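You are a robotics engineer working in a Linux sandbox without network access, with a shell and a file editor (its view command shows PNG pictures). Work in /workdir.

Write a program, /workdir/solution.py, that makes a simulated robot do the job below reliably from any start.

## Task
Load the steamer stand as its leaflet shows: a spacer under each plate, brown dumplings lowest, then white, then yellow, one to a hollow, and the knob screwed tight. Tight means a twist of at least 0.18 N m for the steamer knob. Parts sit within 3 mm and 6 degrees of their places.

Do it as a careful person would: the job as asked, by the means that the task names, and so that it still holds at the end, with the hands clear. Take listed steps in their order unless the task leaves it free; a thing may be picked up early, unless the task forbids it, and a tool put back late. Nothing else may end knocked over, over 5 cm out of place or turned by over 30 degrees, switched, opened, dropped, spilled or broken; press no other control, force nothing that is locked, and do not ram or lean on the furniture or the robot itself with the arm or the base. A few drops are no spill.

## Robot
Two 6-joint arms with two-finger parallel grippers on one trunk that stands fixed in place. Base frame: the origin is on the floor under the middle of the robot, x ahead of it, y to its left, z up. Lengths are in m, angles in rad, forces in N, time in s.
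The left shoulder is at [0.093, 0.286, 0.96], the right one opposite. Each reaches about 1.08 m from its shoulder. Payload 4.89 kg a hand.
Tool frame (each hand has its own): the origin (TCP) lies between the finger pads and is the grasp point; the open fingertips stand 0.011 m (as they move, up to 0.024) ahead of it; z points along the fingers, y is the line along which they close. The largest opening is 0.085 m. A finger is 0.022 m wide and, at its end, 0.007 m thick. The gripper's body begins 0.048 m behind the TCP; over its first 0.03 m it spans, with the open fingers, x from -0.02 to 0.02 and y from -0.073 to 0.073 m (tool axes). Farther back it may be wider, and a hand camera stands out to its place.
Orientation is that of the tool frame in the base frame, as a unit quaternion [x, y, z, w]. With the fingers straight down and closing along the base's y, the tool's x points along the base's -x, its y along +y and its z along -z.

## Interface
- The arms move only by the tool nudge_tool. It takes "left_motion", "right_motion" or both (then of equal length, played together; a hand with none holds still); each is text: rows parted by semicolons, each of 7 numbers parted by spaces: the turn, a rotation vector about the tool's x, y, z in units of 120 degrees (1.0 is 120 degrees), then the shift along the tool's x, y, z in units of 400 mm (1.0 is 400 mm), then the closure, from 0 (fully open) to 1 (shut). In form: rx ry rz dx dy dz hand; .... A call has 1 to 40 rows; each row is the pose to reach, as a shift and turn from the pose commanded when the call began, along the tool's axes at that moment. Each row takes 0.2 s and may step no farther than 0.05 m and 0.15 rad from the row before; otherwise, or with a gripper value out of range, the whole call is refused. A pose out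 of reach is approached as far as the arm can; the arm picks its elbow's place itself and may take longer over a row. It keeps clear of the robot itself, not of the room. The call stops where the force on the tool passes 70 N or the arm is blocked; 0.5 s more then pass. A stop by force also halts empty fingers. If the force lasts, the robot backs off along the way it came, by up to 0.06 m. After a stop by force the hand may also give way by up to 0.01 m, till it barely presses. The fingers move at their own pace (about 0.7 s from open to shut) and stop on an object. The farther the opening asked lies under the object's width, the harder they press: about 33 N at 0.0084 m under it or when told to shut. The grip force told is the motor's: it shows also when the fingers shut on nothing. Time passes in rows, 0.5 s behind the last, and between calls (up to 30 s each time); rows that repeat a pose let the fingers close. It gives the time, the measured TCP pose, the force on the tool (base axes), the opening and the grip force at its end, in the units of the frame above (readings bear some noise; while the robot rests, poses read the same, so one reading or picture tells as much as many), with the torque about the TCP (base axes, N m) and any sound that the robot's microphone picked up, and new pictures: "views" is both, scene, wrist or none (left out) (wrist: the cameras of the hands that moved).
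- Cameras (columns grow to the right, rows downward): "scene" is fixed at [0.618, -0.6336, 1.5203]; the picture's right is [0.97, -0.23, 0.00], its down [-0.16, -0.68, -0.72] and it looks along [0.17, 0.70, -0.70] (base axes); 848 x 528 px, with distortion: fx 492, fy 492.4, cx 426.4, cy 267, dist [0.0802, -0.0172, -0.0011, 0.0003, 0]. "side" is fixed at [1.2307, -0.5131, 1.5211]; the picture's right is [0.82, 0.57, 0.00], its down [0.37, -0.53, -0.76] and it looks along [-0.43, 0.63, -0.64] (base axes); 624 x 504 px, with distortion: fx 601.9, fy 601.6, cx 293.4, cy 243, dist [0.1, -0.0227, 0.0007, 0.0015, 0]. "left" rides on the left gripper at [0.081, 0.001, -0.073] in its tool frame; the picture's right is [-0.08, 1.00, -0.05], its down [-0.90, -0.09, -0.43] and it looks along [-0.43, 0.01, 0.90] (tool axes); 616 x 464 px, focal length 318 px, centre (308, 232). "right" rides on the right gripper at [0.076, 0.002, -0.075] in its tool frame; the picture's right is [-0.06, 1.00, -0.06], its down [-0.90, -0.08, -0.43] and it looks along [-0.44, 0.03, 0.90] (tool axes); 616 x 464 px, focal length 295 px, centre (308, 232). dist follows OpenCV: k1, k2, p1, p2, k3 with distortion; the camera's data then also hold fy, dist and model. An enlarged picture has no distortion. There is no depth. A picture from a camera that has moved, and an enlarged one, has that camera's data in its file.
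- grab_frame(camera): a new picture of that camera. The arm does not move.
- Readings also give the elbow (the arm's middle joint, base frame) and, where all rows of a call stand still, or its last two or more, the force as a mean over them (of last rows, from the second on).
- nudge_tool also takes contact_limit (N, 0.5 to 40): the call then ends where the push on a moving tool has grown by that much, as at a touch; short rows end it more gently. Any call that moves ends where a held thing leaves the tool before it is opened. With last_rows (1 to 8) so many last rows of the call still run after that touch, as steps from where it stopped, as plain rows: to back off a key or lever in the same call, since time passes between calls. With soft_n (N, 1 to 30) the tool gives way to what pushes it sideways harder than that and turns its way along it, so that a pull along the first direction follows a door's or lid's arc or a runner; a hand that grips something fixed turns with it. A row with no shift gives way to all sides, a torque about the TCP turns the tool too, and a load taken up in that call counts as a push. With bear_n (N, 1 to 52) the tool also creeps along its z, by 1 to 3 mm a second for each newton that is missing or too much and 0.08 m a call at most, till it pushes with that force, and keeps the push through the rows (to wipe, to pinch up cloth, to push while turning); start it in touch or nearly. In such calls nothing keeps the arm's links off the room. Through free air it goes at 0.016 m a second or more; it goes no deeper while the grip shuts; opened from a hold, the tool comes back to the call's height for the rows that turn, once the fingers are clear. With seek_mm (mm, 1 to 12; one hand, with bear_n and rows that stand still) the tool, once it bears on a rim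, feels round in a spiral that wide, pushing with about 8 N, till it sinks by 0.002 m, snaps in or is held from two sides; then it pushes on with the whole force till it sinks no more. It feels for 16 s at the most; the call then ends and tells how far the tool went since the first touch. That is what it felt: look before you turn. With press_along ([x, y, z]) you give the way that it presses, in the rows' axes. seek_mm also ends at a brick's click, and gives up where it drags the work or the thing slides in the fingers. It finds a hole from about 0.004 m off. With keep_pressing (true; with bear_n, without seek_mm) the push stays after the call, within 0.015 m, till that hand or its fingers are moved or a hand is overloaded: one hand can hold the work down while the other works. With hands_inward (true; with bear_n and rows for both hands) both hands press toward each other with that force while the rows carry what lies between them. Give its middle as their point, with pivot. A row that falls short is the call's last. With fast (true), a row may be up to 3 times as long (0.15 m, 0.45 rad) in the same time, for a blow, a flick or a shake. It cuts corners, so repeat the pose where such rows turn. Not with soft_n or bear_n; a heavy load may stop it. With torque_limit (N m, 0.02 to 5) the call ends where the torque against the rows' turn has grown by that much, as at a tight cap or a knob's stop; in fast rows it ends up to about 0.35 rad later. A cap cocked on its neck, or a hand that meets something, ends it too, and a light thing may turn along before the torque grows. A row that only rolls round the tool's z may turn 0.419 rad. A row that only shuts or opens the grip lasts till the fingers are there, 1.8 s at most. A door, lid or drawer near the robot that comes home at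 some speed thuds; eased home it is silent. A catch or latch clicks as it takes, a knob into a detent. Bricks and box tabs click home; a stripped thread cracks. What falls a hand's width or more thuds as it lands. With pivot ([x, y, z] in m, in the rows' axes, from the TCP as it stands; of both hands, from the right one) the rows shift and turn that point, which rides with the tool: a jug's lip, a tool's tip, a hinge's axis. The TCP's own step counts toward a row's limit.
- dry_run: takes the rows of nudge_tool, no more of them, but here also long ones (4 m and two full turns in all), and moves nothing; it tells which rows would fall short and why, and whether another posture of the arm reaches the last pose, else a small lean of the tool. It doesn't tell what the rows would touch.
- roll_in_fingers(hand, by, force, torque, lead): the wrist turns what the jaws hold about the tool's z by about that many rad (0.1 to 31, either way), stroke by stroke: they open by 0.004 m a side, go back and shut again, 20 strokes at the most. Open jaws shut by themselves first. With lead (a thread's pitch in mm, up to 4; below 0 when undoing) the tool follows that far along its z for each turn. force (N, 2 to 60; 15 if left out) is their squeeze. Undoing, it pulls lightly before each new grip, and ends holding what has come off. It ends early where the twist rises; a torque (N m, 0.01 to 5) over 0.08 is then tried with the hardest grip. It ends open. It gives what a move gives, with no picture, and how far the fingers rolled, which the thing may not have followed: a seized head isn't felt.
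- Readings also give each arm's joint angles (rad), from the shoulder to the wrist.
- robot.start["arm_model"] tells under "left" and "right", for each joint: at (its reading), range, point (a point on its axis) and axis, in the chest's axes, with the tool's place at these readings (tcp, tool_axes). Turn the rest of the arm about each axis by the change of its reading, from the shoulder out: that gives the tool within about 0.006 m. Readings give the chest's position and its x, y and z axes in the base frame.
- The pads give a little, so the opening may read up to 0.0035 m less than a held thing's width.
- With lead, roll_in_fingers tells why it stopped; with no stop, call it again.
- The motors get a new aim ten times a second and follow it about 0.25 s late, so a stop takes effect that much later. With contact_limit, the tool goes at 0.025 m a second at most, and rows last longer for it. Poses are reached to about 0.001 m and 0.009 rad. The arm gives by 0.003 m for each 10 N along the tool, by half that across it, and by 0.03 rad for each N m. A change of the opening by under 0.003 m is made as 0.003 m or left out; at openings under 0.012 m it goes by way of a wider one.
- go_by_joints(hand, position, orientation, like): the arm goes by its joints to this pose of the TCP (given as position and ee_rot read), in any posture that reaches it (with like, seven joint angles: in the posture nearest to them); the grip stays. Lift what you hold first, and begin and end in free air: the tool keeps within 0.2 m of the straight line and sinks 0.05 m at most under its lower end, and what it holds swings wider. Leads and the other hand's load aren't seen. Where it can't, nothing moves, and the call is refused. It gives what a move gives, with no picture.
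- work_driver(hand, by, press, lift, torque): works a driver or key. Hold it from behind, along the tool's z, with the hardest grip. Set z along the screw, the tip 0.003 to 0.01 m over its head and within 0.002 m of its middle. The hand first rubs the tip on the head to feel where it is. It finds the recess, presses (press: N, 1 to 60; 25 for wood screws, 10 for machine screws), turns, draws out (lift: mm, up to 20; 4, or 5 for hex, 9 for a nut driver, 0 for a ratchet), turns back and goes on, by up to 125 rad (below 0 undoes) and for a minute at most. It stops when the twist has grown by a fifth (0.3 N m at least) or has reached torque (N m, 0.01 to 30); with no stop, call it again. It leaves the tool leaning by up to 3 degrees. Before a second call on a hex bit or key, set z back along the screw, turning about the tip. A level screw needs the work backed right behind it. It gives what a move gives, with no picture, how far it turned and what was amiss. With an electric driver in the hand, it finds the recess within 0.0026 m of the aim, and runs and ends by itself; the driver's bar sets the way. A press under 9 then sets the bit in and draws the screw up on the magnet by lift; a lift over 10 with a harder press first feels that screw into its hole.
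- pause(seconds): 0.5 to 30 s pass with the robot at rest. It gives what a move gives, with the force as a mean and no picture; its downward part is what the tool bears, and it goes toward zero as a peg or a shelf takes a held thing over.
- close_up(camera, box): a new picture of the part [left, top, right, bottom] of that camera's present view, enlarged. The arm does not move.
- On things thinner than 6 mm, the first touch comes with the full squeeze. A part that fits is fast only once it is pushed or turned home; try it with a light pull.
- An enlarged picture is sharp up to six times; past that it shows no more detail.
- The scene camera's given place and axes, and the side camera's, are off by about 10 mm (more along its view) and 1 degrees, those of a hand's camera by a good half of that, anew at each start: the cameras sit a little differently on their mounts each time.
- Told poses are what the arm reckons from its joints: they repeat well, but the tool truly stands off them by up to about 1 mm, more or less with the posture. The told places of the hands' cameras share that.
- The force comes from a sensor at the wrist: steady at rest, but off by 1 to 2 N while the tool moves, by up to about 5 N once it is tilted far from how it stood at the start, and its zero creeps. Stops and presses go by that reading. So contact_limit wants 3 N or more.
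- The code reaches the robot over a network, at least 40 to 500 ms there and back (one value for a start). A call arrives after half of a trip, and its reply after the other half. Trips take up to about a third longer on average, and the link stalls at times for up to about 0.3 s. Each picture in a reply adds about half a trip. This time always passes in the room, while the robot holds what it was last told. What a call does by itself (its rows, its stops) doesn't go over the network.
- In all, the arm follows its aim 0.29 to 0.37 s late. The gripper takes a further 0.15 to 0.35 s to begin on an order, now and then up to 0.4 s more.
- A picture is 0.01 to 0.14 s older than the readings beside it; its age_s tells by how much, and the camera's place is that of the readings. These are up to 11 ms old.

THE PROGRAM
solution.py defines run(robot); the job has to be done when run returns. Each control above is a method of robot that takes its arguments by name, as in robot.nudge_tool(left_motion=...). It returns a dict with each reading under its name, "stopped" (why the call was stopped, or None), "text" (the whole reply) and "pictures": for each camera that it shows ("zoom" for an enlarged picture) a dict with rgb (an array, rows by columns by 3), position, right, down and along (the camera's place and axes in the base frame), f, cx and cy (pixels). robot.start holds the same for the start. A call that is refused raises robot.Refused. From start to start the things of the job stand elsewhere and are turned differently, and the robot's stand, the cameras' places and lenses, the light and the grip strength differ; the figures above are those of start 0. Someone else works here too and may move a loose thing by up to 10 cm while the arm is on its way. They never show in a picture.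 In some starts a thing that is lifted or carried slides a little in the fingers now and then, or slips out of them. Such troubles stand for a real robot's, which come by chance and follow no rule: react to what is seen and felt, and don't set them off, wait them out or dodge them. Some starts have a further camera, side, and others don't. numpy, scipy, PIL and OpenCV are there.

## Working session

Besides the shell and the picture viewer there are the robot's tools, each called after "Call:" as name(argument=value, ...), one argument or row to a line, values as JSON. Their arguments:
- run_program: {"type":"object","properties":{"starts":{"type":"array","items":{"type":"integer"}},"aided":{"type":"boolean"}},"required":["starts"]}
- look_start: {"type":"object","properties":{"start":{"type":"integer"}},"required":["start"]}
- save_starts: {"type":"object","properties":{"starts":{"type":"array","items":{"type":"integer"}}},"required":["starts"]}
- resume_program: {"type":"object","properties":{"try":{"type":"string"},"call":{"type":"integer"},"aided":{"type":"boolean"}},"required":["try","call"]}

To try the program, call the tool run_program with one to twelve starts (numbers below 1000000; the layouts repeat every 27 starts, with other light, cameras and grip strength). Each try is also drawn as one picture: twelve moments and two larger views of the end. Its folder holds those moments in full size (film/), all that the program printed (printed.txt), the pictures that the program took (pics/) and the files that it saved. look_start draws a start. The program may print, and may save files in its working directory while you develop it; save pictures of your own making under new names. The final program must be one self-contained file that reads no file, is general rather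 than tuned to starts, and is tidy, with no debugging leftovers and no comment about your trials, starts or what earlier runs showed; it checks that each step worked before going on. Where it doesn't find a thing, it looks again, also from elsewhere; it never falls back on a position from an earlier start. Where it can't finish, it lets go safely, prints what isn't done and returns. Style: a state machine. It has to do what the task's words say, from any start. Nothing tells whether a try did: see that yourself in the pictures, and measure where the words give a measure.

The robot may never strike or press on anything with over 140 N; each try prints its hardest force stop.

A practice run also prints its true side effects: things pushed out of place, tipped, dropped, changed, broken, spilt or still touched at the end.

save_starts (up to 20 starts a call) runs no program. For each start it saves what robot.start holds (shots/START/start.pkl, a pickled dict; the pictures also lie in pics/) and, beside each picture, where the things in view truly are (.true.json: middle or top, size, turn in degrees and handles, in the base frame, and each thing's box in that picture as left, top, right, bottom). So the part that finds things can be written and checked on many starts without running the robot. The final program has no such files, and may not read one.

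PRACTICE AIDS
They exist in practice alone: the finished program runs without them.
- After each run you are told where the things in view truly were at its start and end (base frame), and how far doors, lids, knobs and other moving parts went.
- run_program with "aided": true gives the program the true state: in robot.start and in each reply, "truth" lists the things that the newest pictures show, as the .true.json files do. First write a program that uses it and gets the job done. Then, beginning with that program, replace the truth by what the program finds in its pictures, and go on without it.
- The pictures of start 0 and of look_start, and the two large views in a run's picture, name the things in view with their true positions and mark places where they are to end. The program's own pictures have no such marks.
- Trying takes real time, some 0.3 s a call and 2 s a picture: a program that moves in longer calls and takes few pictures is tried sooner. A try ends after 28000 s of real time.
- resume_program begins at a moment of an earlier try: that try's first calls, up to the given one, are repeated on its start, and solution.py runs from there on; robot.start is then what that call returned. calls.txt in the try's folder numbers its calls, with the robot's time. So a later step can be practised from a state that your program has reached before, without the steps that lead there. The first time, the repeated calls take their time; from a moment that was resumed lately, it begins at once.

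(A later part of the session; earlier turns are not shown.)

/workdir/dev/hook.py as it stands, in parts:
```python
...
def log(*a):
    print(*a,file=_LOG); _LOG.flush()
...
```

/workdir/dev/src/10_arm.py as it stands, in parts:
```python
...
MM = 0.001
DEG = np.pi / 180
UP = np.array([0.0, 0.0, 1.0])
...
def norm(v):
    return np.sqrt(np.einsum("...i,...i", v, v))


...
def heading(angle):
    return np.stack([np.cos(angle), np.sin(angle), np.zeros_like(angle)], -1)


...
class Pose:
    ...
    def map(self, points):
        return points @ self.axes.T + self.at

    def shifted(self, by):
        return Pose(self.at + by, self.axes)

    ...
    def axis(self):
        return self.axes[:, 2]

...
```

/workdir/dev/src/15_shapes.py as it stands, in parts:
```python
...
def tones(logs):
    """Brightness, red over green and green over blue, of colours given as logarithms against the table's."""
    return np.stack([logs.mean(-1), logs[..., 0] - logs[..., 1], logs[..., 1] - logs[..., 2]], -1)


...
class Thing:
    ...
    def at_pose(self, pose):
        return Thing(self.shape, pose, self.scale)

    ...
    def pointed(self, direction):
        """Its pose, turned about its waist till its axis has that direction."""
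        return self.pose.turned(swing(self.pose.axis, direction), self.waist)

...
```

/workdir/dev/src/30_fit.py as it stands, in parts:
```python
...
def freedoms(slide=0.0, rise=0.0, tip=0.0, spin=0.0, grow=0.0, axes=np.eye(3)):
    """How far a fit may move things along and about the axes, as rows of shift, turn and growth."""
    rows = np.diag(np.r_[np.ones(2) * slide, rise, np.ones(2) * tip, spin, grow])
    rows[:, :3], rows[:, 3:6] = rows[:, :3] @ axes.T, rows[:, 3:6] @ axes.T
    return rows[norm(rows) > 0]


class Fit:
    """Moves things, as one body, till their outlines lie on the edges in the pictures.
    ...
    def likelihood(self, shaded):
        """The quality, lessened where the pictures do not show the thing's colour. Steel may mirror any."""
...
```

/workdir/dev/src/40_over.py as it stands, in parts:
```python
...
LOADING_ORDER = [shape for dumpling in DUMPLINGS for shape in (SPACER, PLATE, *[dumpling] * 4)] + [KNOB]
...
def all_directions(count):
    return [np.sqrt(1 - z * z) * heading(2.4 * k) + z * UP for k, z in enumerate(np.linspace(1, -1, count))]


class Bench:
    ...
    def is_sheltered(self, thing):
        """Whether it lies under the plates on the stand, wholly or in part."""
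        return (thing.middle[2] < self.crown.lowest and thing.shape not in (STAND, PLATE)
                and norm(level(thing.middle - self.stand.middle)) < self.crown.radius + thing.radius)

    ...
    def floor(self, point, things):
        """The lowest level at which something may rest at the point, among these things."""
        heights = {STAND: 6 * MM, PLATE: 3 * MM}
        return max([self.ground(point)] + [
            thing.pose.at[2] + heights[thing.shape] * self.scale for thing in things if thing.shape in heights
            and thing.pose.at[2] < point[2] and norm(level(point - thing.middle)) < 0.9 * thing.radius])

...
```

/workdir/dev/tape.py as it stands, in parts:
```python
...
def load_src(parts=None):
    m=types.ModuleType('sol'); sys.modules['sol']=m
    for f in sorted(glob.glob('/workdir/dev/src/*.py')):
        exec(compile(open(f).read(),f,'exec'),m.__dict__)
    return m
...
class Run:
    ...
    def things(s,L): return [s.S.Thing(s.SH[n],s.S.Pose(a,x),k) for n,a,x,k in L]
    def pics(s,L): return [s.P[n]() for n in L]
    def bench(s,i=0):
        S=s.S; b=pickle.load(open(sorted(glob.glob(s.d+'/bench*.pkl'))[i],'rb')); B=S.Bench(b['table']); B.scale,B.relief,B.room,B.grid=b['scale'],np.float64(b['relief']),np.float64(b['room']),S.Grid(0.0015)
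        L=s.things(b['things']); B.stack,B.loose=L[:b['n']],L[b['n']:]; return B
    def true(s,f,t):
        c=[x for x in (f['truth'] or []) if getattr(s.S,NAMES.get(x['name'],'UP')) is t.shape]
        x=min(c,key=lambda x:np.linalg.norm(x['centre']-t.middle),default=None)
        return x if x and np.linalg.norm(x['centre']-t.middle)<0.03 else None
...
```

```bash
cd /workdir/dev; n=$(grep -n "not in the fingers" ../runs/051_start61/log.txt | head -1 | cut -d: -f1); sed -n "$((n-12)),$((n+230))p" ../runs/051_start61/log.txt | grep -v -E "yellow|plate |stand" | sed 's/  */ /g' | awk '!/fit[0-9]+ spacer/ || /truth/ || /\[ 0\.[56]/' | cut -c1-150 | head -50; cat t11.py | cut -c1-220; sed -n 31,80p tape.py | cut -c1-200
```

```text
 right spacer [ 0.611 -0.089 0.751] att [20. 38. 0.] load cpu 0.3
APPROACH #462 t=642.9
 fit359 spacer q=0.87 at [ 0.6113 -0.0892 0.7506] moved [ 0.1 -0. 0. ] tilt 0.0 truth: d=[ 0.3 -0.2 -0.4] tilt=0
GRASP #465 t=649.1
 fit360 spacer q=0.85 at [ 0.6111 -0.0892 0.7506] moved [-0.2 0. 0. ] tilt 0.0 truth: d=[ 0.1 -0.2 -0.4] tilt=0
 fit361 spacer q=0.80 at [ 0.6114 -0.0893 0.7506] moved [ 0.1 -0.1 0. ] tilt 0.0 truth: d=[ 0.4 -0.3 -0.4] tilt=0
 fit362 spacer q=0.83 at [ 0.6113 -0.0893 0.7506] moved [ 0. -0. 0.] tilt 0.0 truth: d=[ 0.3 -0.3 -0.4] tilt=0
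 gap 17.9 squeeze 36.9 force [-0.3, -0.5, -0.8] att [19.9 38.1 0. ]
LIFT #470 t=655.5
 #471 nudge_tool t=657.1: stopped in row 6 (right hand): the held thing left the tool
 fit363 spacer q=0.34 at [ 0.6104 -0.0885 0.7747] moved [-1. 0.6 -0.4] tilt 0.1 truth: d=[12.4 20.5 26.7] tilt=90
 fit364 spacer q=0.28 at [ 0.6076 -0.0894 0.7652] moved [-3.8 -0.3 -9.9] tilt 5.9 truth: d=[ 9.6 19.6 17.2] tilt=90
 !! Setback('the spacer is not in the fingers')
RECOVER #474 t=659.6
SURVEY #476 t=666.8
 fit369 brown q=0.71 at [0.7665 0.0459 0.7876] moved [-0.2 -0.1 0. ] tilt 0.0 truth: d=[-0.5 0.9 0.6] tilt=0
 fit370 brown q=0.69 at [0.7243 0.0872 0.7876] moved [-0.3 -0.6 0. ] tilt 0.0 truth: d=[-0.7 0.2 0.6] tilt=0
 fit371 brown q=0.93 at [0.6828 0.0462 0.7876] moved [0.1 0.5 0. ] tilt 0.0 truth: d=[-0.2 0.2 0.6] tilt=0
 fit372 brown q=0.67 at [0.7236 0.0038 0.7876] moved [-1.2 0.1 0. ] tilt 0.0 truth: d=[-0.4 0.8 0.6] tilt=0
 fit376 white q=0.92 at [ 0.8081 -0.1459 0.758 ] moved [-0.4 -1.4 0. ] tilt 0.0 truth: d=[ 0.1 0.1 -0. ] tilt=0
 fit377 white q=0.90 at [ 0.8769 -0.1031 0.758 ] moved [-0.6 -0.6 0. ] tilt 0.0 truth: d=[-0.1 0.9 -0. ] tilt=0
 fit378 white q=0.89 at [ 0.8323 -0.0754 0.758 ] moved [-0.2 0.1 0. ] tilt 0.0 truth: d=[ 0.3 0.6 -0. ] tilt=0
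 fit379 white q=0.82 at [ 0.8702 -0.2929 0.758 ] moved [ 0.2 -1.4 0. ] tilt 0.0 truth: d=[ 0.2 0.1 -0. ] tilt=0
 fit384 spacer q=0.65 at [0.8291 0.0736 0.7506] moved [ 1.1 -0.9 0. ] tilt 0.0 truth: d=[ 0.1 0.6 -0.4] tilt=0
 fit392 knob q=0.66 at [ 0.6494 -0.2963 0.7569] moved [-0.1 -0.3 0. ] tilt 0.0 
 fit397 spacer q=0.35 at [ 0.6046 -0.1128 0.7549] moved [ 6.1 -4.3 4.2] tilt 100.2 truth: d=[ 6.6 -3.8 6.9] tilt=90
 fit398 spacer q=0.21 at [ 0.6001 -0.108 0.7452] moved [ 1.6 0.5 -5.4] tilt 27.0 truth: d=[ 2.1 1. -2.8] tilt=90
 fit399 spacer q=0.35 at [ 0.6048 -0.1128 0.7548] moved [ 0.2 0. -0. ] tilt 81.4 truth: d=[ 6.8 -3.8 6.8] tilt=90
 fit400 spacer q=0.16 at [ 0.6014 -0.1074 0.7506] moved [2.9 1.1 0. ] tilt 0.0 truth: d=[3.4 1.6 2.6] tilt=90
 fit429 spacer q=0.36 at [ 0.697 -0.0113 0.777 ] moved [ -3.5 8.7 -16.7] tilt 105.3 
 fit430 spacer q=0.19 at [ 0.6963 -0.0212 0.7936] moved [-4.2 -1.2 -0. ] tilt 10.7 
 fit431 spacer q=0.19 at [ 0.6934 -0.0109 0.775 ] moved [-3.6 0.4 -1.9] tilt 88.9 
 fit432 spacer q=0.17 at [ 0.6946 -0.0228 0.7936] moved [-5.9 -2.8 0. ] tilt 0.0 
PLAN #530 t=714.3
EXAMINE #530 t=714.3
 fit436 spacer q=0.31 at [0.7441 0.0736 0.7789] moved [-12.5 -15.2 2.2] tilt 93.7 truth: d=[19.1 28.6 16.9] tilt=0
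 scrutinised spacer q0.37 5 pics tilt 54 
PLAN #540 t=760.0
PEER #540 t=760.0
 fit458 spacer q=0.14 at [0.7135 0.076 0.7568] moved [ 13.8 -13. 2.1] tilt 156.9 truth: d=[-11.5 31. -5.2] tilt=0
 fit460 spacer q=0.17 at [0.7151 0.0766 0.7557] moved [ 1.6 0.5 -1.1] tilt 30.8 truth: d=[-9.9 31.6 -6.3] tilt=0
 fit461 spacer q=0.15 at [0.6907 0.0636 0.7587] moved [ 9.3 -7.2 4.1] tilt 153.0 truth: d=[-34.3 18.6 -3.3] tilt=0
 fit463 spacer q=0.18 at [0.6901 0.0638 0.7581] moved [-0.6 0.2 -0.6] tilt 38.6 truth: d=[-34.9 18.8 -3.9] tilt=0
 fit469 spacer q=0.21 at [0.6948 0.0047 0.7554] moved [ 0.6 -1.4 0.6] tilt 10.5 
 fit483 spacer q=0.24 at [0.8009 0.049 0.7563] moved [1.2 3.2 1.7] tilt 18.5 truth: d=[-28.1 -24. 5.3] tilt=0
 fit486 spacer q=0.21 at [0.8023 0.0702 0.7526] moved [ 7.1 -1.2 -2. ] tilt 14.2 truth: d=[-26.7 -2.8 1.6] tilt=0
 fit516 spacer q=0.23 at [ 0.6623 -0.0044 0.753 ] moved [-4.9 -1.9 -1.6] tilt 16.1 
 fit518 spacer q=0.20 at [ 0.6953 -0.003 0.7571] moved [ 8.1 16.2 2.5] tilt 1.2 
 fit519 spacer q=0.20 at [ 0.6954 -0.0157 0.7567] moved [8.2 3.5 2.1] tilt 28.8 
 fit520 spacer q=0.20 at [ 0.6955 -0.003 0.757 ] moved [ 0.2 -0.1 -0.1] tilt 5.7 
# redo the i-th survey of a run offline:  run:i ...
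from tape import *
import time
S=load_src(); ims=[]
for a in sys.argv[1:]:
    d,i=a.split(':'); R=Run(S,d); i=int(i); B=R.bench(i); O=R.tones(); O=R.overview(i) if i else O
    t0=time.time(); f0=S.Bench.identify_fallen; L=[]
    def f(s,g,p):
        q,t=f0(s,g,p); L.append('%s %.2f %s t%.0f fl%.1f'%(t.shape.name[:2],q,np.round(t.middle,3),t.pose.tilt/S.DEG,1e3*(t.lowest-s.floor(t.middle,s.things())))); return q,t
    S.Bench.identify_fallen=f; B.survey(O); S.Bench.identify_fallen=f0
    print(a,'%.0fs'%(time.time()-t0),'missing',{s.name:B.missing(s) for s in R.SH.values() if B.missing(s)},'; '.join(L),'doubtful',[(t.shape.name[:2],np.round(t.middle,3)) for t in B.doubtful])
    for t in B.doubtful: ims+=[overlay(S,p,[t],B.things([t]),crop=2.5,text=a) for p in O.nearest_pictures(t.top,B.stack)[:3]]
if ims: sheet(ims,6,300,'/workdir/pics/a.png')
                body.readings=rd; p=S.Picture(getattr(body,kw['camera']),withrgb(list(rep['pictures'].values())[0])); p.truth=rep.get('truth'); return p
            P[n]=mk
    return body,P,T
def calibrated(S,d):
    body,P,T=offline(S,d); pics=[P[n]() for n in sorted(P)[:16]]; c=f'/workdir/dev/cache/{os.path.basename(d)}.pkl'
    if not os.path.exists(c):
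        z=np.mean([S.table_height_by_parallax(pics[k],pics[k+2],0.77) for k in(0,1)]); z,e=S.calibrate(body.arms,pics,z)
        pickle.dump((z,[(a.mount_error,a.joint_errors,a.mount) for a in body.arms]),open(c,'wb'))
    z,A=pickle.load(open(c,'rb'))
    for a,v in zip(body.arms,A): a.mount_error,a.joint_errors,a.mount=v
    for p in pics: p.correct()
    return body,pics,z,P,T
NAMES={'steamer stand':'STAND','spacer tube':'SPACER','steamer plate':'PLATE','jaggery dumpling':'BROWN','rice dumpling':'WHITE','saffron dumpling':'YELLOW','steamer knob':'KNOB'}
def true_things(S,tr,k=None):
    k=k or [t for t in tr if t['name']=='steamer stand'][0]['size'][2]/0.1907
    return [S.Thing(getattr(S,NAMES[t['name']]),S.Pose([*t['centre'][:2],t['foot_top_z'][0]],S.turn(S.UP*t['yaw']*S.DEG)),k) for t in tr if t['name'] in NAMES]
def overlay(S,p,things,others=(),crop=None,size=300,text=None):
    im=np.ascontiguousarray(p.rgb[...,::-1]); o=np.zeros(2); k=1
    if crop:
        c=p.project(things[0].middle); r=max(things[0].extent*p.pixels_per_metre(things[0].middle)*crop,4); k=size/(2*r); o=c-r
        im=cv2.warpAffine(im,np.array([[k,0,-k*o[0]],[0,k,-k*o[1]]]),(size,size),flags=cv2.INTER_CUBIC)
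    im=gam(im,0.8)
    for t in things:
        P,N=t.outline(p); v=S.visible(P,p,list(things)+list(others))
        for u in (p.project(P[v])-o)*k: cv2.circle(im,tuple(int(x) for x in np.round(u*16)),20,(255,255,0),-1,cv2.LINE_AA,4)
    if text: cv2.putText(im,text,(4,24 if not crop else 16),0,0.8 if not crop else 0.5,(0,255,255),2 if not crop else 1)
    return im
def read_pk(f):
    f=open(f,'rb'); L=[]
    while True:
        try: L.append(pickle.load(f))
        except Exception: return L
class Run:
    def __init__(s,S,d):
        s.S=S; s.d=d=glob.glob('/workdir/runs/'+d)[0] if not d.startswith('/') else d; s.body,s.P,s.T=offline(S,d); s.SH={x.name:x for x in (S.STAND,S.SPACER,S.PLATE,S.KNOB,*S.DUMPLINGS)}
        s.b=b=pickle.load(open(sorted(glob.glob(d+'/bench*.pkl'))[0],'rb'))
        for a,v in zip(s.body.arms,b['arms']): a.mount_error,a.joint_errors,a.mount,a.table_colour=S.Pose(*v[:2]),v[2],S.Pose(*v[3:5]),v[5]
        s.fits={f['k']:f for f in read_pk(d+'/fits.pkl')}; s.name=d.split('start')[-1]
    def things(s,L): return [s.S.Thing(s.SH[n],s.S.Pose(a,x),k) for n,a,x,k in L]
    def pics(s,L): return [s.P[n]() for n in L]
    def bench(s,i=0):
        S=s.S; b=pickle.load(open(sorted(glob.glob(s.d+'/bench*.pkl'))[i],'rb')); B=S.Bench(b['table']); B.scale,B.relief,B.room,B.grid=b['scale'],np.float64(b['relief']),np.float64(b['room']),S.Grid(
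        L=s.things(b['things']); B.stack,B.loose=L[:b['n']],L[b['n']:]; return B
    def true(s,f,t):
        c=[x for x in (f['truth'] or []) if getattr(s.S,NAMES.get(x['name'],'UP')) is t.shape]
        x=min(c,key=lambda x:np.linalg.norm(x['centre']-t.middle),default=None)
        return x if x and np.linalg.norm(x['centre']-t.middle)<0.03 else None
def groups(T):
    """n of last frame -> list of n, for runs of grab_frame of one camera"""
    G={}; cur=[]; cam=None
```

```bash
cd /workdir/dev; cat t59.py | cut -c1-250; sed -n 80,120p tape.py | cut -c1-220; python t59.py 051_start61 399 397; ls ../runs/051_start61/bench*; grep -E "fit[0-9]+ spacer.*\[ 0\.(59|60)" ../runs/051_start61/log.txt | sed 's/  */ /g' | cut -c1-130 | tail -12
```

```text
from tape import *
S=load_src(); R=Run(S,sys.argv[1]); ims=[]
for k in sys.argv[2:]:
    f=R.fits[int(k)]; row=[overlay(S,p,R.things(f['out']),R.things(f['others']),crop=2.2 if f['things'][0][0]!='plate' else 1.1,size=380,text='%d q%.2f'%(f['k'],f['q'])) for p in R.pics(f['pics'])][:5]
    ims+=row
sheet(ims,5,380,'/workdir/pics/a.png')
    G={}; cur=[]; cam=None
    for n,name,kw,rep in T[1:]:
        c=kw.get('camera') if name=='grab_frame' else None
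        if cur and c!=cam: G[cur[-1]]=cur; cur=[]
        if c: cur.append(n)
        cam=c
    if cur: G[cur[-1]]=cur
    return G
def _pics(s,L):
    G=s.__dict__.setdefault('G',groups(s.T)); out=[]
    for n in L:
        p=s.P[n]()
        if len(G.get(n,()))>1: p.rgb=np.mean([s.P[m]().rgb for m in G[n]],0).round().astype(np.uint8)
        if n not in G: p.cast=p.arm.close_up_cast
        out.append(p)
    return out
Run.pics=_pics
def _overview(s,i=0):
    G=groups(s.T); N=int(sorted(glob.glob(s.d+'/bench*.pkl'))[i][-8:-4]); ns=[n for n in G if n<=N]
    ns=[n for n in ns if n>4 or s.T[1][1]!='grab_frame'][:22] if i==0 else ns[-20:]
    return s.S.Overview(s.pics(ns),s.b['table'])
Run.overview=_overview
def _tones(s):
    S=s.S; O=s.overview(0); D=O.rough_dumplings(s.b['scale'])
    for a in s.body.arms:
        a.tones=O.tones_seen(a,D)
        n,kw=[(n,kw) for n,name,kw,rep in s.T if name=='close_up' and kw['camera']==a.name][0]; l,t,r,b=kw['box']
        plain=s.pics([n-1])[0].rgb[t:b,l:r]; e=cv2.resize(s.P[n]().rgb,plain.shape[1::-1],interpolation=cv2.INTER_AREA)
        a.close_up_cast=np.mean(S.log_colours(e)-S.log_colours(plain),(0,1))
    return O
Run.tones=_tones
../runs/051_start61/bench0065.pkl
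../runs/051_start61/bench0151.pkl
../runs/051_start61/bench0331.pkl
../runs/051_start61/bench0530.pkl
../runs/051_start61/bench0802.pkl
../runs/051_start61/bench0892.pkl
../runs/051_start61/bench0971.pkl
../runs/051_start61/bench1050.pkl
../runs/051_start61/bench1129.pkl
 fit980 spacer q=0.30 at [ 0.6048 -0.1127 0.7552] moved [ 6.3 -4.2 4.6] tilt 98.4 truth: d=[ 6.8 -3.7 7.2] tilt=90
 fit982 spacer q=0.30 at [ 0.6046 -0.1129 0.7547] moved [-0.2 -0.1 -0.5] tilt 80.4 truth: d=[ 6.6 -3.9 6.7] tilt=90
 fit983 spacer q=0.18 at [ 0.6013 -0.1081 0.7506] moved [2.8 0.4 0. ] tilt 0.0 truth: d=[3.3 0.9 2.6] tilt=90
 fit1139 spacer q=0.18 at [ 0.6035 -0.1048 0.7506] moved [0.5 0.7 0. ] tilt 0.0 truth: d=[5.5 4.2 2.6] tilt=90
 fit1145 spacer q=0.34 at [ 0.6049 -0.1127 0.7552] moved [ 6.4 -4.2 4.6] tilt 98.4 truth: d=[ 6.9 -3.7 7.2] tilt=90
 fit1146 spacer q=0.23 at [ 0.6005 -0.1082 0.7448] moved [ 2. 0.3 -5.9] tilt 28.4 truth: d=[ 2.5 0.8 -3.2] tilt=90
 fit1147 spacer q=0.34 at [ 0.6052 -0.1129 0.7554] moved [ 0.3 -0.3 0.2] tilt 82.7 truth: d=[ 7.2 -3.9 7.4] tilt=90
 fit1148 spacer q=0.18 at [ 0.5984 -0.1123 0.7506] moved [-0.1 -3.8 0. ] tilt 0.0 truth: d=[ 0.4 -3.3 2.6] tilt=90
 fit1309 spacer q=0.29 at [ 0.5918 -0.102 0.7434] moved [-6.7 5. -7.2] tilt 84.4 truth: d=[-6.2 7. -4.6] tilt=90
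 fit1310 spacer q=0.21 at [ 0.6022 -0.1109 0.7499] moved [ 3.7 -3.9 -0.7] tilt 18.9 truth: d=[ 4.2 -1.9 1.9] tilt=90
 fit1311 spacer q=0.29 at [ 0.5918 -0.1015 0.7428] moved [-0. 0.4 -0.6] tilt 85.0 truth: d=[-6.2 7.5 -5.2] tilt=90
 fit1312 spacer q=0.15 at [ 0.5942 -0.1108 0.7506] moved [-4.3 -3.8 0. ] tilt 0.0 truth: d=[-3.8 -1.8 2.6] tilt=90
```

View /workdir/pics/a.png

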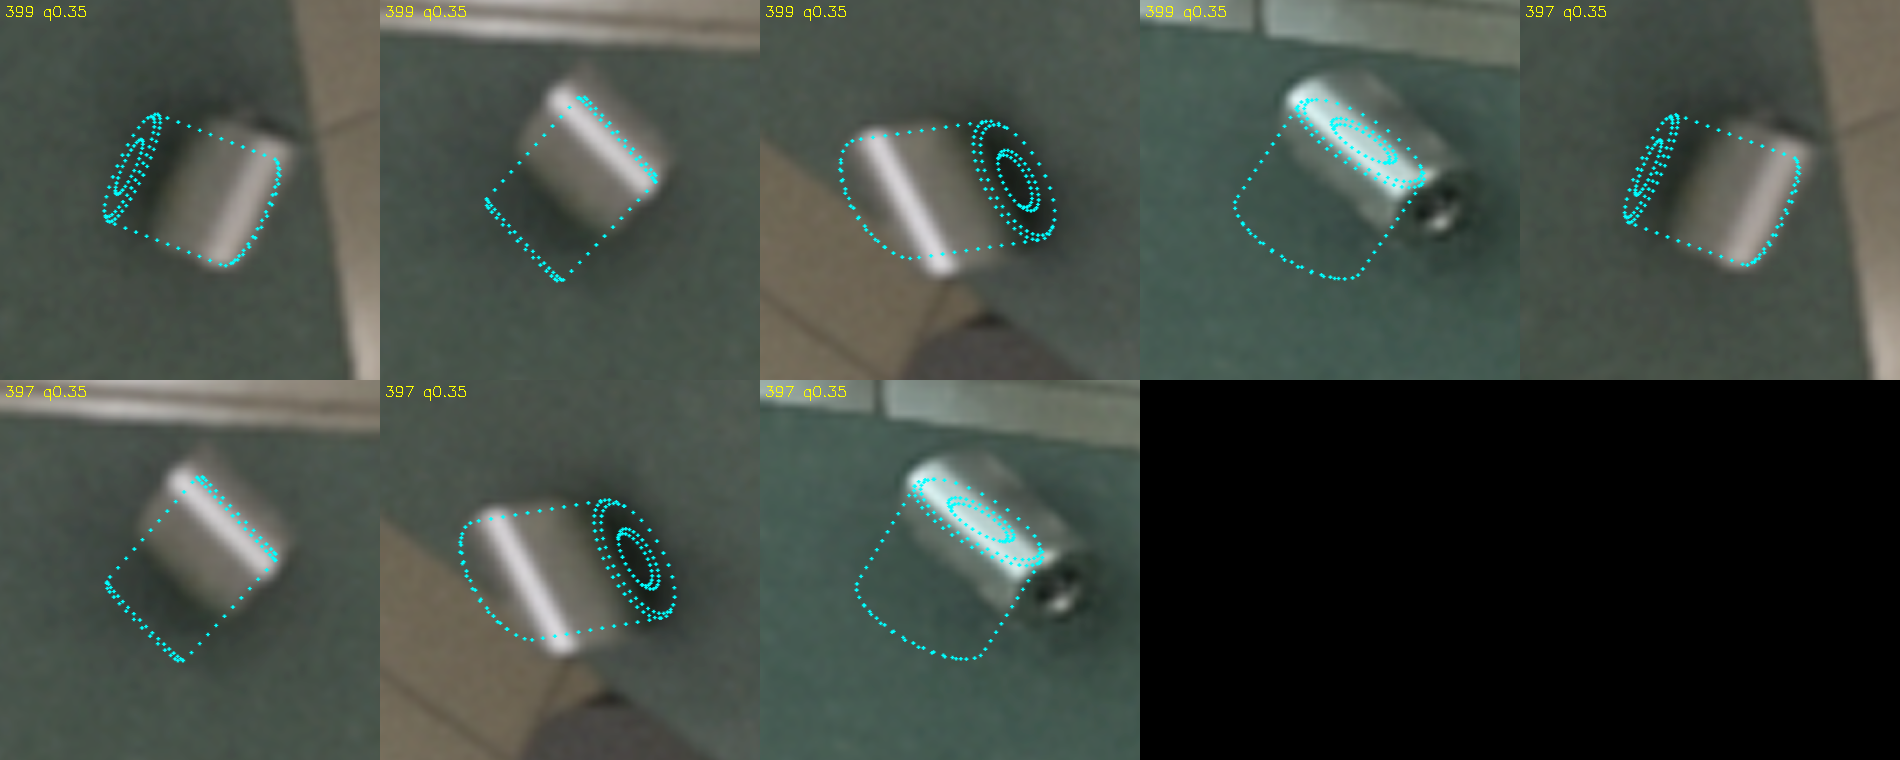

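```bash
cd /workdir/dev; cat t60.py | cut -c1-260; sed -n 1,28p hook2.py | cut -c1-260; ls -d ../runs/*/fits.pkl | sed 's/.*runs.//; s/.fits.pkl//; s/start//' | tr '\n' ' '; df -h /workdir | tail -1
```

```text
# redo every logged identify_fallen (rough fit) whose guess is near a true thing, or of examine state
from tape import *
import time
S=load_src(); np.set_printoptions(precision=1,suppress=True)
states=sys.argv[2].split(','); tot=0
for d in sorted(sum((glob.glob('/workdir/runs/'+a) for a in sys.argv[1].split(',')),[])):
    if not glob.glob(d+'/bench*.pkl'): continue
    R=Run(S,d); L=[f for f in R.fits.values() if f['state'] in states and len(f['rows'])==6 and abs(f['rows'][0,0]-0.01)<1e-9 and f['pics']]
    L=[f for f in L if f['state']=='examine' or R.true(f,R.things(f['things'])[0])]
    if not L: continue
    R.tones(); B=R.bench(0); out=[]
    for f in L:
        g=R.things(f['things'])[0]; O=R.things(f['others']); n=1
        while n<len(O) and np.linalg.norm((O[n].middle-O[0].middle)[:2])<0.055 and O[n].shape is S.LOADING_ORDER[n-1]: n+=1
        B.stack,B.loose=O[:n],O[n:]; t0=time.time(); q,t=B.identify_fallen(g,R.pics(f['pics']),5 if f['state']=='examine' else 1); tot+=time.time()-t0; x=R.true(f,g)
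        out.append('%d%s %.2f t%.0f'%(f['k'],t.shape.name[:2],q,t.pose.tilt/S.DEG)+('/%s d%.0f'%(x['tilt'],1e3*np.linalg.norm(t.middle-x['centre'])) if x else ''))
    print(os.path.basename(d),' | '.join(out),flush=True)
print('cpu %.0f'%tot)

import traceback as _tb
_NAMES={'steamer stand':STAND,'spacer tube':SPACER,'steamer plate':PLATE,'jaggery dumpling':BROWN,'rice dumpling':WHITE,'saffron dumpling':YELLOW,'steamer knob':KNOB}
_G={'state':'','k':0}
def _overlay(p,things,others,size=308):
    c=p.project(np.mean([t.middle for t in things],0)); r=min(max(max(t.extent for t in things)*p.pixels_per_metre(things[0].middle)*1.5,4),310); k=size/(2*r); o=np.clip(c,[r,min(r,232)],[616-r,max(464-r,232)])-r
    im=cv2.warpAffine(np.ascontiguousarray(p.rgb[...,::-1]),np.array([[k,0,-k*o[0]],[0,k,-k*o[1]]]),(size,size),flags=cv2.INTER_LINEAR)
    im=(255*(im/255.)**0.8).astype(np.uint8)
    for t in things:
        P,N=t.outline(p); v=visible(P,p,list(things)+list(others))
        for u in (p.project(P[v])-o)*k: cv2.circle(im,tuple(int(x) for x in np.round(u*16)),14,(255,255,0),-1,cv2.LINE_AA,4)
    return im
def _vs_truth(t):
    c=[x for x in (_G['tap'].truth or []) if _NAMES.get(x['name']) is t.shape]
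    if not c: return ''
    x=min(c,key=lambda x:norm(np.array(x['centre'])-t.middle)); d=(t.middle-x['centre'])*1e3
    return 'truth: d=%s tilt=%s'%(np.round(d,1),x.get('tilt')) if norm(d)<40 else ''
_fit0=Fit.__init__
def _fit(self,things,pictures,rows,others=(),*a,**kw):
    _fit0(self,things,pictures,rows,others,*a,**kw); _G['k']+=1; t=self.thing
    log('  fit%d %s%s q=%.2f at %s moved %s tilt %.1f'%(_G['k'],t.shape.name[:6],'+%d'%(len(things)-1) if len(things)>1 else '',self.quality,np.round(t.middle,4),np.round((t.middle-things[0].middle)*1e3,1),t.pose.tilt/DEG),_vs_truth(t))
    if pictures: cv2.imwrite('f%03d_%s_%s.jpg'%(_G['k'],_G['state'],t.shape.name[:5]),np.hstack([_overlay(p,self.things,others) for p in pictures[:2]]))
    ser=lambda L:[(x.shape.name,x.pose.at,x.pose.axes,x.scale) for x in L]
    _pk.dump(dict(k=_G['k'],state=_G['state'],things=ser(things),others=ser(others),rows=rows,pics=[p.n for p in pictures],out=ser(self.things),q=self.quality,truth=_G['tap'].truth),_G['fits']); _G['fits'].flush()
Fit.__init__=_fit
_pic0=Picture.__init__
def _pic(self,*a): _pic0(self,*a); self.n=_G['tap'].n
Picture.__init__=_pic
009_15 009_17 009_24 011_15 011_17 011_24 011_7 012_1 012_15 012_17 012_2 012_24 012_7 013_1 013_17 013_7 014_1 014_17 014_2 014_7 015_15 015_17 015_2 016_15 017_15 017_17 017_2 018_15 019_15 019_17 019_2 022_1 022_2 023_15 023_17 023_22 023_4 028_10 028_11 028_12 028_13 028_17 028_4 031_12 031_14 031_16 032_18 032_19 032_21 032_23 032_25 032_26 033_27 033_28 033_29 033_30 033_31 033_32 034_28 034_29 035_42 035_43 035_44 037_45 037_46 037_47 037_48 037_49 037_50 037_51 037_52 037_53 037_54 037_55 037_56 038_51 038_54 039_49 039_50 039_56 040_55 040_56 040_57 040_58 041_59 041_60 041_61 041_62 044_75 044_76 044_77 044_78 044_79 044_80 047_57 047_58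 047_68 047_75 050_81 050_82 050_83 050_84 051_60 051_61 /dev/vda        252G   18G   64G  22% /
```

```bash
cd /workdir/dev; cat > t67.py <<'E'
from tape import *
import time
S=load_src(); MM,DEG,UP=S.MM,S.DEG,S.UP
def variant(B,guess,pictures,rivals,rest,inter):
    others,poses,sight=B.things(without=[guess]),[guess.pose],[]
    starts=[*map(guess.pointed,S.all_directions(42))]
    if rest: fl=B.floor(guess.middle,others); starts=[p.shifted(UP*(fl-guess.at_pose(p).lowest)) for p in starts]
    for some in ([starts[k::rivals] for k in range(rivals)] if inter else np.array_split(starts,rivals)):
        rough=S.Fit([guess],pictures,S.freedoms(10*MM,(rest or 6)*MM,12*DEG,12*DEG),others,list(some)).thing
        poses+=[rough.pose,rough.pointed(-rough.pose.axis)]
    for pose in poses:
        if guess.shape in S.MAY_BE_UPSIDE_DOWN or pose.axis[2]>=0:
            fit=S.Fit([rough.at_pose(pose)],pictures,S.freedoms(2.5*MM,2.5*MM,10*DEG,5*DEG,axes=pose.axes),others)
            afloat=min(fit.thing.lowest-B.floor(fit.thing.middle,others),3*MM)
            sight.append((fit.likelihood(B.is_sheltered(fit.thing))-0.03*max(abs(afloat)/MM-1,0),fit.thing))
    return max(sight,key=lambda s:s[0])
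def lying(B,guess,pictures,n=8):
    others=B.things(without=[guess]); fl=B.floor(guess.middle,others); out=[]
    for a in np.arange(n)*np.pi/n:
        p=guess.pointed(S.heading(a)); p=p.shifted(UP*(fl-guess.at_pose(p).lowest))
        f=S.Fit([guess.at_pose(p)],pictures,S.freedoms(8*MM,0.7*MM,0,12*DEG),others); out.append((f.quality,f.thing))
    return max(out,key=lambda s:s[0])
V={'cur':lambda *a:variant(*a,1,0,0),'r5':lambda *a:variant(*a,5,0,0),'i5':lambda *a:variant(*a,5,0,1),'rest1':lambda *a:variant(*a,1,2,0),'resti5':lambda *a:variant(*a,5,2,1),'lie':lying}
T=dict.fromkeys(V,0)
for d in sorted(sum((glob.glob('/workdir/runs/'+a) for a in sys.argv[1].split(',')),[])):
    if not glob.glob(d+'/bench*.pkl') or not os.popen("grep -c 'spacer.*tilt=90' %s/log.txt"%d).read().strip('0\n'): continue
    R=Run(S,d); L=[f for f in R.fits.values() if f['state'] in sys.argv[2] and f['things'][0][0]=='spacer' and len(f['rows'])==6 and abs(f['rows'][0,0]-0.01)<1e-9 and f['pics']]
    L=[f for f in L if (x:=R.true(f,R.things(f['things'])[0])) and 45<x['tilt']<135]; L=list({tuple(f['pics']):f for f in L}.values())[:3]
    if not L: continue
    R.tones(); B=R.bench(0)
    for f in L:
        g=R.things(f['things'])[0]; O=R.things(f['others']); n=1
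        while n<len(O) and np.linalg.norm((O[n].middle-O[0].middle)[:2])<0.055 and O[n].shape is S.LOADING_ORDER[n-1]: n+=1
        B.stack,B.loose=O[:n],O[n:]; x=R.true(f,g); P=R.pics(f['pics']); out=[]
        for k,v in V.items():
            t0=time.time(); q,t=v(B,g,P); T[k]+=time.time()-t0; out.append('%s %.2f t%2.0f d%2.0f'%(k,q,t.pose.tilt/DEG,1e3*np.linalg.norm(t.middle-x['centre'])))
        print(d[-11:].replace('start',''),f['k'],'g%2.0f'%(1e3*np.linalg.norm((g.middle-x['centre'])[:2])),' | '.join(out),flush=True)
print({k:round(v) for k,v in T.items()})
E
python t67.py '03[2-9]*,04[0147]*,051*' survey 2>&1 | tail -30
```

```text
032_21 74 g 3 cur 0.38 t83 d 2 | r5 0.38 t83 d 2 | i5 0.38 t83 d 2 | rest1 0.38 t83 d 2 | resti5 0.41 t88 d 1 | lie 0.44 t90 d 2
032_21 159 g 3 cur 0.39 t85 d 2 | r5 0.42 t91 d 2 | i5 0.39 t95 d 2 | rest1 0.39 t85 d 2 | resti5 0.40 t94 d 2 | lie 0.43 t90 d 2
032_21 271 g 3 cur 0.38 t84 d 2 | r5 0.37 t87 d 1 | i5 0.39 t84 d 2 | rest1 0.37 t84 d 2 | resti5 0.39 t84 d 2 | lie 0.42 t90 d 1
032_25 106 g 0 cur 0.38 t90 d 1 | r5 0.37 t90 d 1 | i5 0.38 t90 d 1 | rest1 0.36 t70 d 9 | resti5 0.38 t90 d 1 | lie 0.38 t90 d 1
032_25 193 g 0 cur 0.39 t85 d 2 | r5 0.39 t84 d 1 | i5 0.41 t87 d 1 | rest1 0.38 t85 d 1 | resti5 0.41 t88 d 2 | lie 0.39 t90 d 2
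032_25 300 g 2 cur 0.34 t89 d 1 | r5 0.34 t88 d 1 | i5 0.34 t69 d10 | rest1 0.34 t88 d 1 | resti5 0.36 t70 d 9 | lie 0.36 t90 d 1
032_26 169 g 6 cur 0.32 t73 d 3 | r5 0.41 t51 d10 | i5 0.36 t76 d11 | rest1 0.33 t72 d 3 | resti5 0.36 t77 d10 | lie 0.34 t90 d 1
032_26 245 g 6 cur 0.32 t69 d 4 | r5 0.42 t51 d10 | i5 0.42 t51 d10 | rest1 0.34 t67 d 4 | resti5 0.41 t51 d10 | lie 0.35 t90 d 1
032_26 373 g 6 cur 0.35 t69 d 4 | r5 0.34 t59 d 5 | i5 0.33 t69 d 4 | rest1 0.33 t68 d 4 | resti5 0.36 t78 d10 | lie 0.35 t90 d 1
033_29 68 g 1 cur 0.38 t85 d 1 | r5 0.39 t85 d 1 | i5 0.39 t85 d 1 | rest1 0.38 t86 d 1 | resti5 0.39 t85 d 1 | lie 0.43 t90 d 1
033_29 197 g 1 cur 0.40 t84 d 2 | r5 0.40 t85 d 1 | i5 0.41 t86 d 1 | rest1 0.40 t85 d 1 | resti5 0.41 t86 d 1 | lie 0.41 t90 d 1
033_29 338 g 1 cur 0.42 t83 d 1 | r5 0.42 t83 d 1 | i5 0.42 t83 d 1 | rest1 0.41 t83 d 1 | resti5 0.42 t83 d 1 | lie 0.41 t90 d 1
040_55 293 g 4 cur 0.45 t89 d 0 | r5 0.46 t89 d 1 | i5 0.45 t89 d 1 | rest1 0.45 t89 d 1 | resti5 0.45 t89 d 1 | lie 0.45 t90 d 1
051_61 397 g 1 cur 0.29 t81 d10 | r5 0.33 t90 d 1 | i5 0.32 t91 d 1 | rest1 0.17 t87 d 9 | resti5 0.33 t89 d 2 | lie 0.34 t90 d 2
051_61 639 g 3 cur 0.26 t84 d11 | r5 0.30 t89 d 1 | i5 0.32 t89 d 1 | rest1 0.27 t84 d10 | resti5 0.29 t89 d 1 | lie 0.35 t90 d 2
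051_61 816 g 1 cur 0.27 t82 d10 | r5 0.33 t90 d 2 | i5 0.30 t90 d 2 | rest1 0.28 t82 d10 | resti5 0.31 t89 d 1 | lie 0.33 t90 d 2
{'cur': 22, 'r5': 30, 'i5': 31, 'rest1': 22, 'resti5': 30, 'lie': 10}
```

```bash
cd /workdir/dev; python t67.py '03[2-9]*,04[0147]*,051*' examine 2>&1 | tail -30; sed -i 's/def f(s,g,p):/def f(s,g,p,**kw):/; s/q,t=f0(s,g,p);/q,t=f0(s,g,p,**kw);/' t11.py; python t11.py 051_start61:3 032_start21:1 032_start25:1 032_start26:2 033_start29:1 2>&1 | sed 's/  */ /g' | cut -c1-620
```

```text
032_21 95 g 2 cur 0.74 t90 d 1 | r5 0.74 t90 d 1 | i5 0.74 t90 d 1 | rest1 0.74 t90 d 1 | resti5 0.74 t90 d 1 | lie 0.74 t90 d 1
032_21 183 g 2 cur 0.78 t90 d 1 | r5 0.78 t90 d 1 | i5 0.77 t90 d 1 | rest1 0.78 t90 d 1 | resti5 0.78 t90 d 1 | lie 0.78 t90 d 1
032_21 302 g 2 cur 0.79 t90 d 1 | r5 0.78 t90 d 1 | i5 0.78 t90 d 1 | rest1 0.78 t90 d 1 | resti5 0.78 t90 d 1 | lie 0.79 t90 d 1
032_25 242 g 1 cur 0.81 t90 d 1 | r5 0.81 t90 d 1 | i5 0.81 t90 d 1 | rest1 0.81 t90 d 1 | resti5 0.81 t90 d 1 | lie 0.80 t90 d 1
032_25 351 g 1 cur 0.81 t90 d 1 | r5 0.81 t90 d 1 | i5 0.81 t90 d 1 | rest1 0.81 t90 d 1 | resti5 0.81 t90 d 1 | lie 0.81 t90 d 1
032_25 454 g 1 cur 0.78 t90 d 1 | r5 0.78 t90 d 1 | i5 0.79 t90 d 1 | rest1 0.78 t90 d 1 | resti5 0.78 t90 d 1 | lie 0.79 t90 d 1
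032_26 269 g 3 cur 0.79 t90 d 0 | r5 0.79 t90 d 0 | i5 0.79 t90 d 0 | rest1 0.79 t90 d 0 | resti5 0.79 t90 d 0 | lie 0.79 t90 d 0
032_26 617 g 3 cur 0.77 t90 d 0 | r5 0.77 t90 d 0 | i5 0.78 t90 d 0 | rest1 0.77 t90 d 0 | resti5 0.77 t90 d 0 | lie 0.77 t90 d 0
032_26 749 g13 cur 0.77 t90 d 1 | r5 0.78 t90 d 1 | i5 0.78 t90 d 1 | rest1 0.77 t90 d 1 | resti5 0.78 t90 d 1 | lie 0.77 t90 d 1
033_29 88 g 1 cur 0.75 t90 d 1 | r5 0.75 t90 d 1 | i5 0.75 t90 d 1 | rest1 0.75 t90 d 1 | resti5 0.75 t90 d 1 | lie 0.75 t90 d 1
033_29 229 g 1 cur 0.76 t90 d 1 | r5 0.76 t90 d 1 | i5 0.76 t90 d 1 | rest1 0.76 t90 d 1 | resti5 0.76 t90 d 1 | lie 0.75 t90 d 1
033_29 365 g 1 cur 0.77 t90 d 1 | r5 0.77 t90 d 1 | i5 0.77 t90 d 1 | rest1 0.77 t90 d 1 | resti5 0.77 t90 d 1 | lie 0.77 t90 d 1
040_55 321 g 0 cur 0.81 t90 d 1 | r5 0.81 t90 d 1 | i5 0.82 t90 d 1 | rest1 0.81 t90 d 1 | resti5 0.81 t90 d 1 | lie 0.81 t90 d 1
044_75 451 g 1 cur 0.69 t91 d 1 | r5 0.69 t91 d 1 | i5 0.69 t89 d 1 | rest1 0.69 t91 d 1 | resti5 0.69 t89 d 1 | lie 0.69 t90 d 1
044_75 570 g 1 cur 0.75 t90 d 1 | r5 0.76 t90 d 1 | i5 0.76 t90 d 1 | rest1 0.76 t90 d 1 | resti5 0.76 t90 d 1 | lie 0.76 t90 d 1
044_75 697 g 1 cur 0.12 t25 d 9 | r5 0.70 t90 d 1 | i5 0.70 t90 d 1 | rest1 0.70 t90 d 1 | resti5 0.70 t90 d 1 | lie 0.70 t90 d 1
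{'cur': 29, 'r5': 46, 'i5': 46, 'rest1': 28, 'resti5': 46, 'lie': 20}
051_start61:3 27s missing {} sp 0.22 [ 0.807 -0.063 0.757] t18 fl-0.1; sp 0.29 [ 0.605 -0.113 0.755] t81 fl4.6; sp 0.31 [ 0.851 -0.088 0.751] t71 fl-5.0; sp 0.18 [ 0.88 -0.305 0.746] t38 fl-11.3; sp 0.26 [ 0.903 -0.087 0.75 ] t78 fl-4.5; sp 0.13 [0.781 0.077 0.787] t14 fl-2.8; sp 0.22 [0.783 0.029 0.782] t71 fl-8.0; sp 0.44 [0.757 0.089 0.777] t76 fl-12.3; sp 0.23 [0.762 0.094 0.786] t63 fl-4.8; sp 0.13 [ 0.696 -0.021 0.794] t11 fl41.5 doubtful [('sp', array([0.757, 0.089, 0.777]))]
032_start21:1 30s missing {'spacer': -1} sp 0.38 [ 0.733 -0.579 0.745] t83 fl-2.6; sp 0.26 [ 0.74 -0.462 0.756] t75 fl3.6; sp 0.19 [ 0.895 -0.276 0.754] t10 fl0.7; sp 0.18 [ 0.877 -0.461 0.752] t10 fl-0.8; sp 0.26 [ 0.798 -0.46 0.757] t77 fl4.5; sp 0.13 [ 0.808 -0.155 0.755] t4 fl0.4; sp 0.06 [ 0.826 -0.161 0.751] t22 fl-4.9; sp 0.16 [ 0.857 -0.152 0.754] t10 fl-0.7; sp 0.35 [ 0.883 -0.12 0.732] t79 fl-16.3; sp 0.11 [ 0.871 -0.119 0.754] t14 fl-1.5 doubtful [('sp', array([ 0.883, -0.12 , 0.732])), ('sp', array([ 0.733, -0.579, 0.745]))]
032_start25:1 10s missing {} doubtful []
032_start26:2 26s missing {'spacer': -2} sp 0.32 [0.912 0.114 0.756] t72 fl-1.9; sp 0.46 [1.04 0.392 0.763] t87 fl7.8; sp 0.54 [0.915 0.45 0.748] t84 fl-11.0; sp 0.06 [ 0.8 -0.246 0.756] t12 fl-6.1; sp 0.24 [0.812 0.417 0.744] t48 fl-15.4; sp 0.16 [0.758 0.145 0.785] t94 fl-8.6; sp 0.26 [0.771 0.134 0.788] t84 fl-5.9; sp 0.29 [0.782 0.069 0.788] t76 fl-7.1; sp 0.33 [0.766 0.012 0.792] t59 fl33.0; sp 0.38 [0.671 0.063 0.791] t83 fl-3.4 doubtful [('sp', array([1.04 , 0.392, 0.763])), ('sp', array([0.915, 0.45 , 0.748])), ('sp', array([0.671, 0.063, 0.791]))]
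033_start29:1 27s missing {'spacer': -2} sp 0.38 [ 0.682 -0.352 0.742] t86 fl-1.9; sp 0.22 [1.065 0.167 0.744] t21 fl-3.3; sp 0.40 [0.935 0.305 0.736] t87 fl-11.0; sp 0.36 [0.674 0.422 0.732] t54 fl-15.9; sp 0.21 [ 0.905 -0.207 0.751] t14 fl0.0; sp 0.05 [ 0.68 -0.134 0.749] t10 fl-3.7; sp 0.13 [ 0.624 -0.075 0.751] t13 fl-1.9; sp 0.15 [ 0.673 -0.013 0.755] t24 fl6.8; sp 0.14 [ 0.7 -0.016 0.753] t23 fl5.5; sp 0.14 [ 0.726 -0.114 0.751] t11 fl-1.7 doubtful [('sp', array([ 0.682, -0.352, 0.742])), ('sp', array([0.674, 0.422, 0.732])), ('sp', array([0.935, 0.305, 0.736]))]
```

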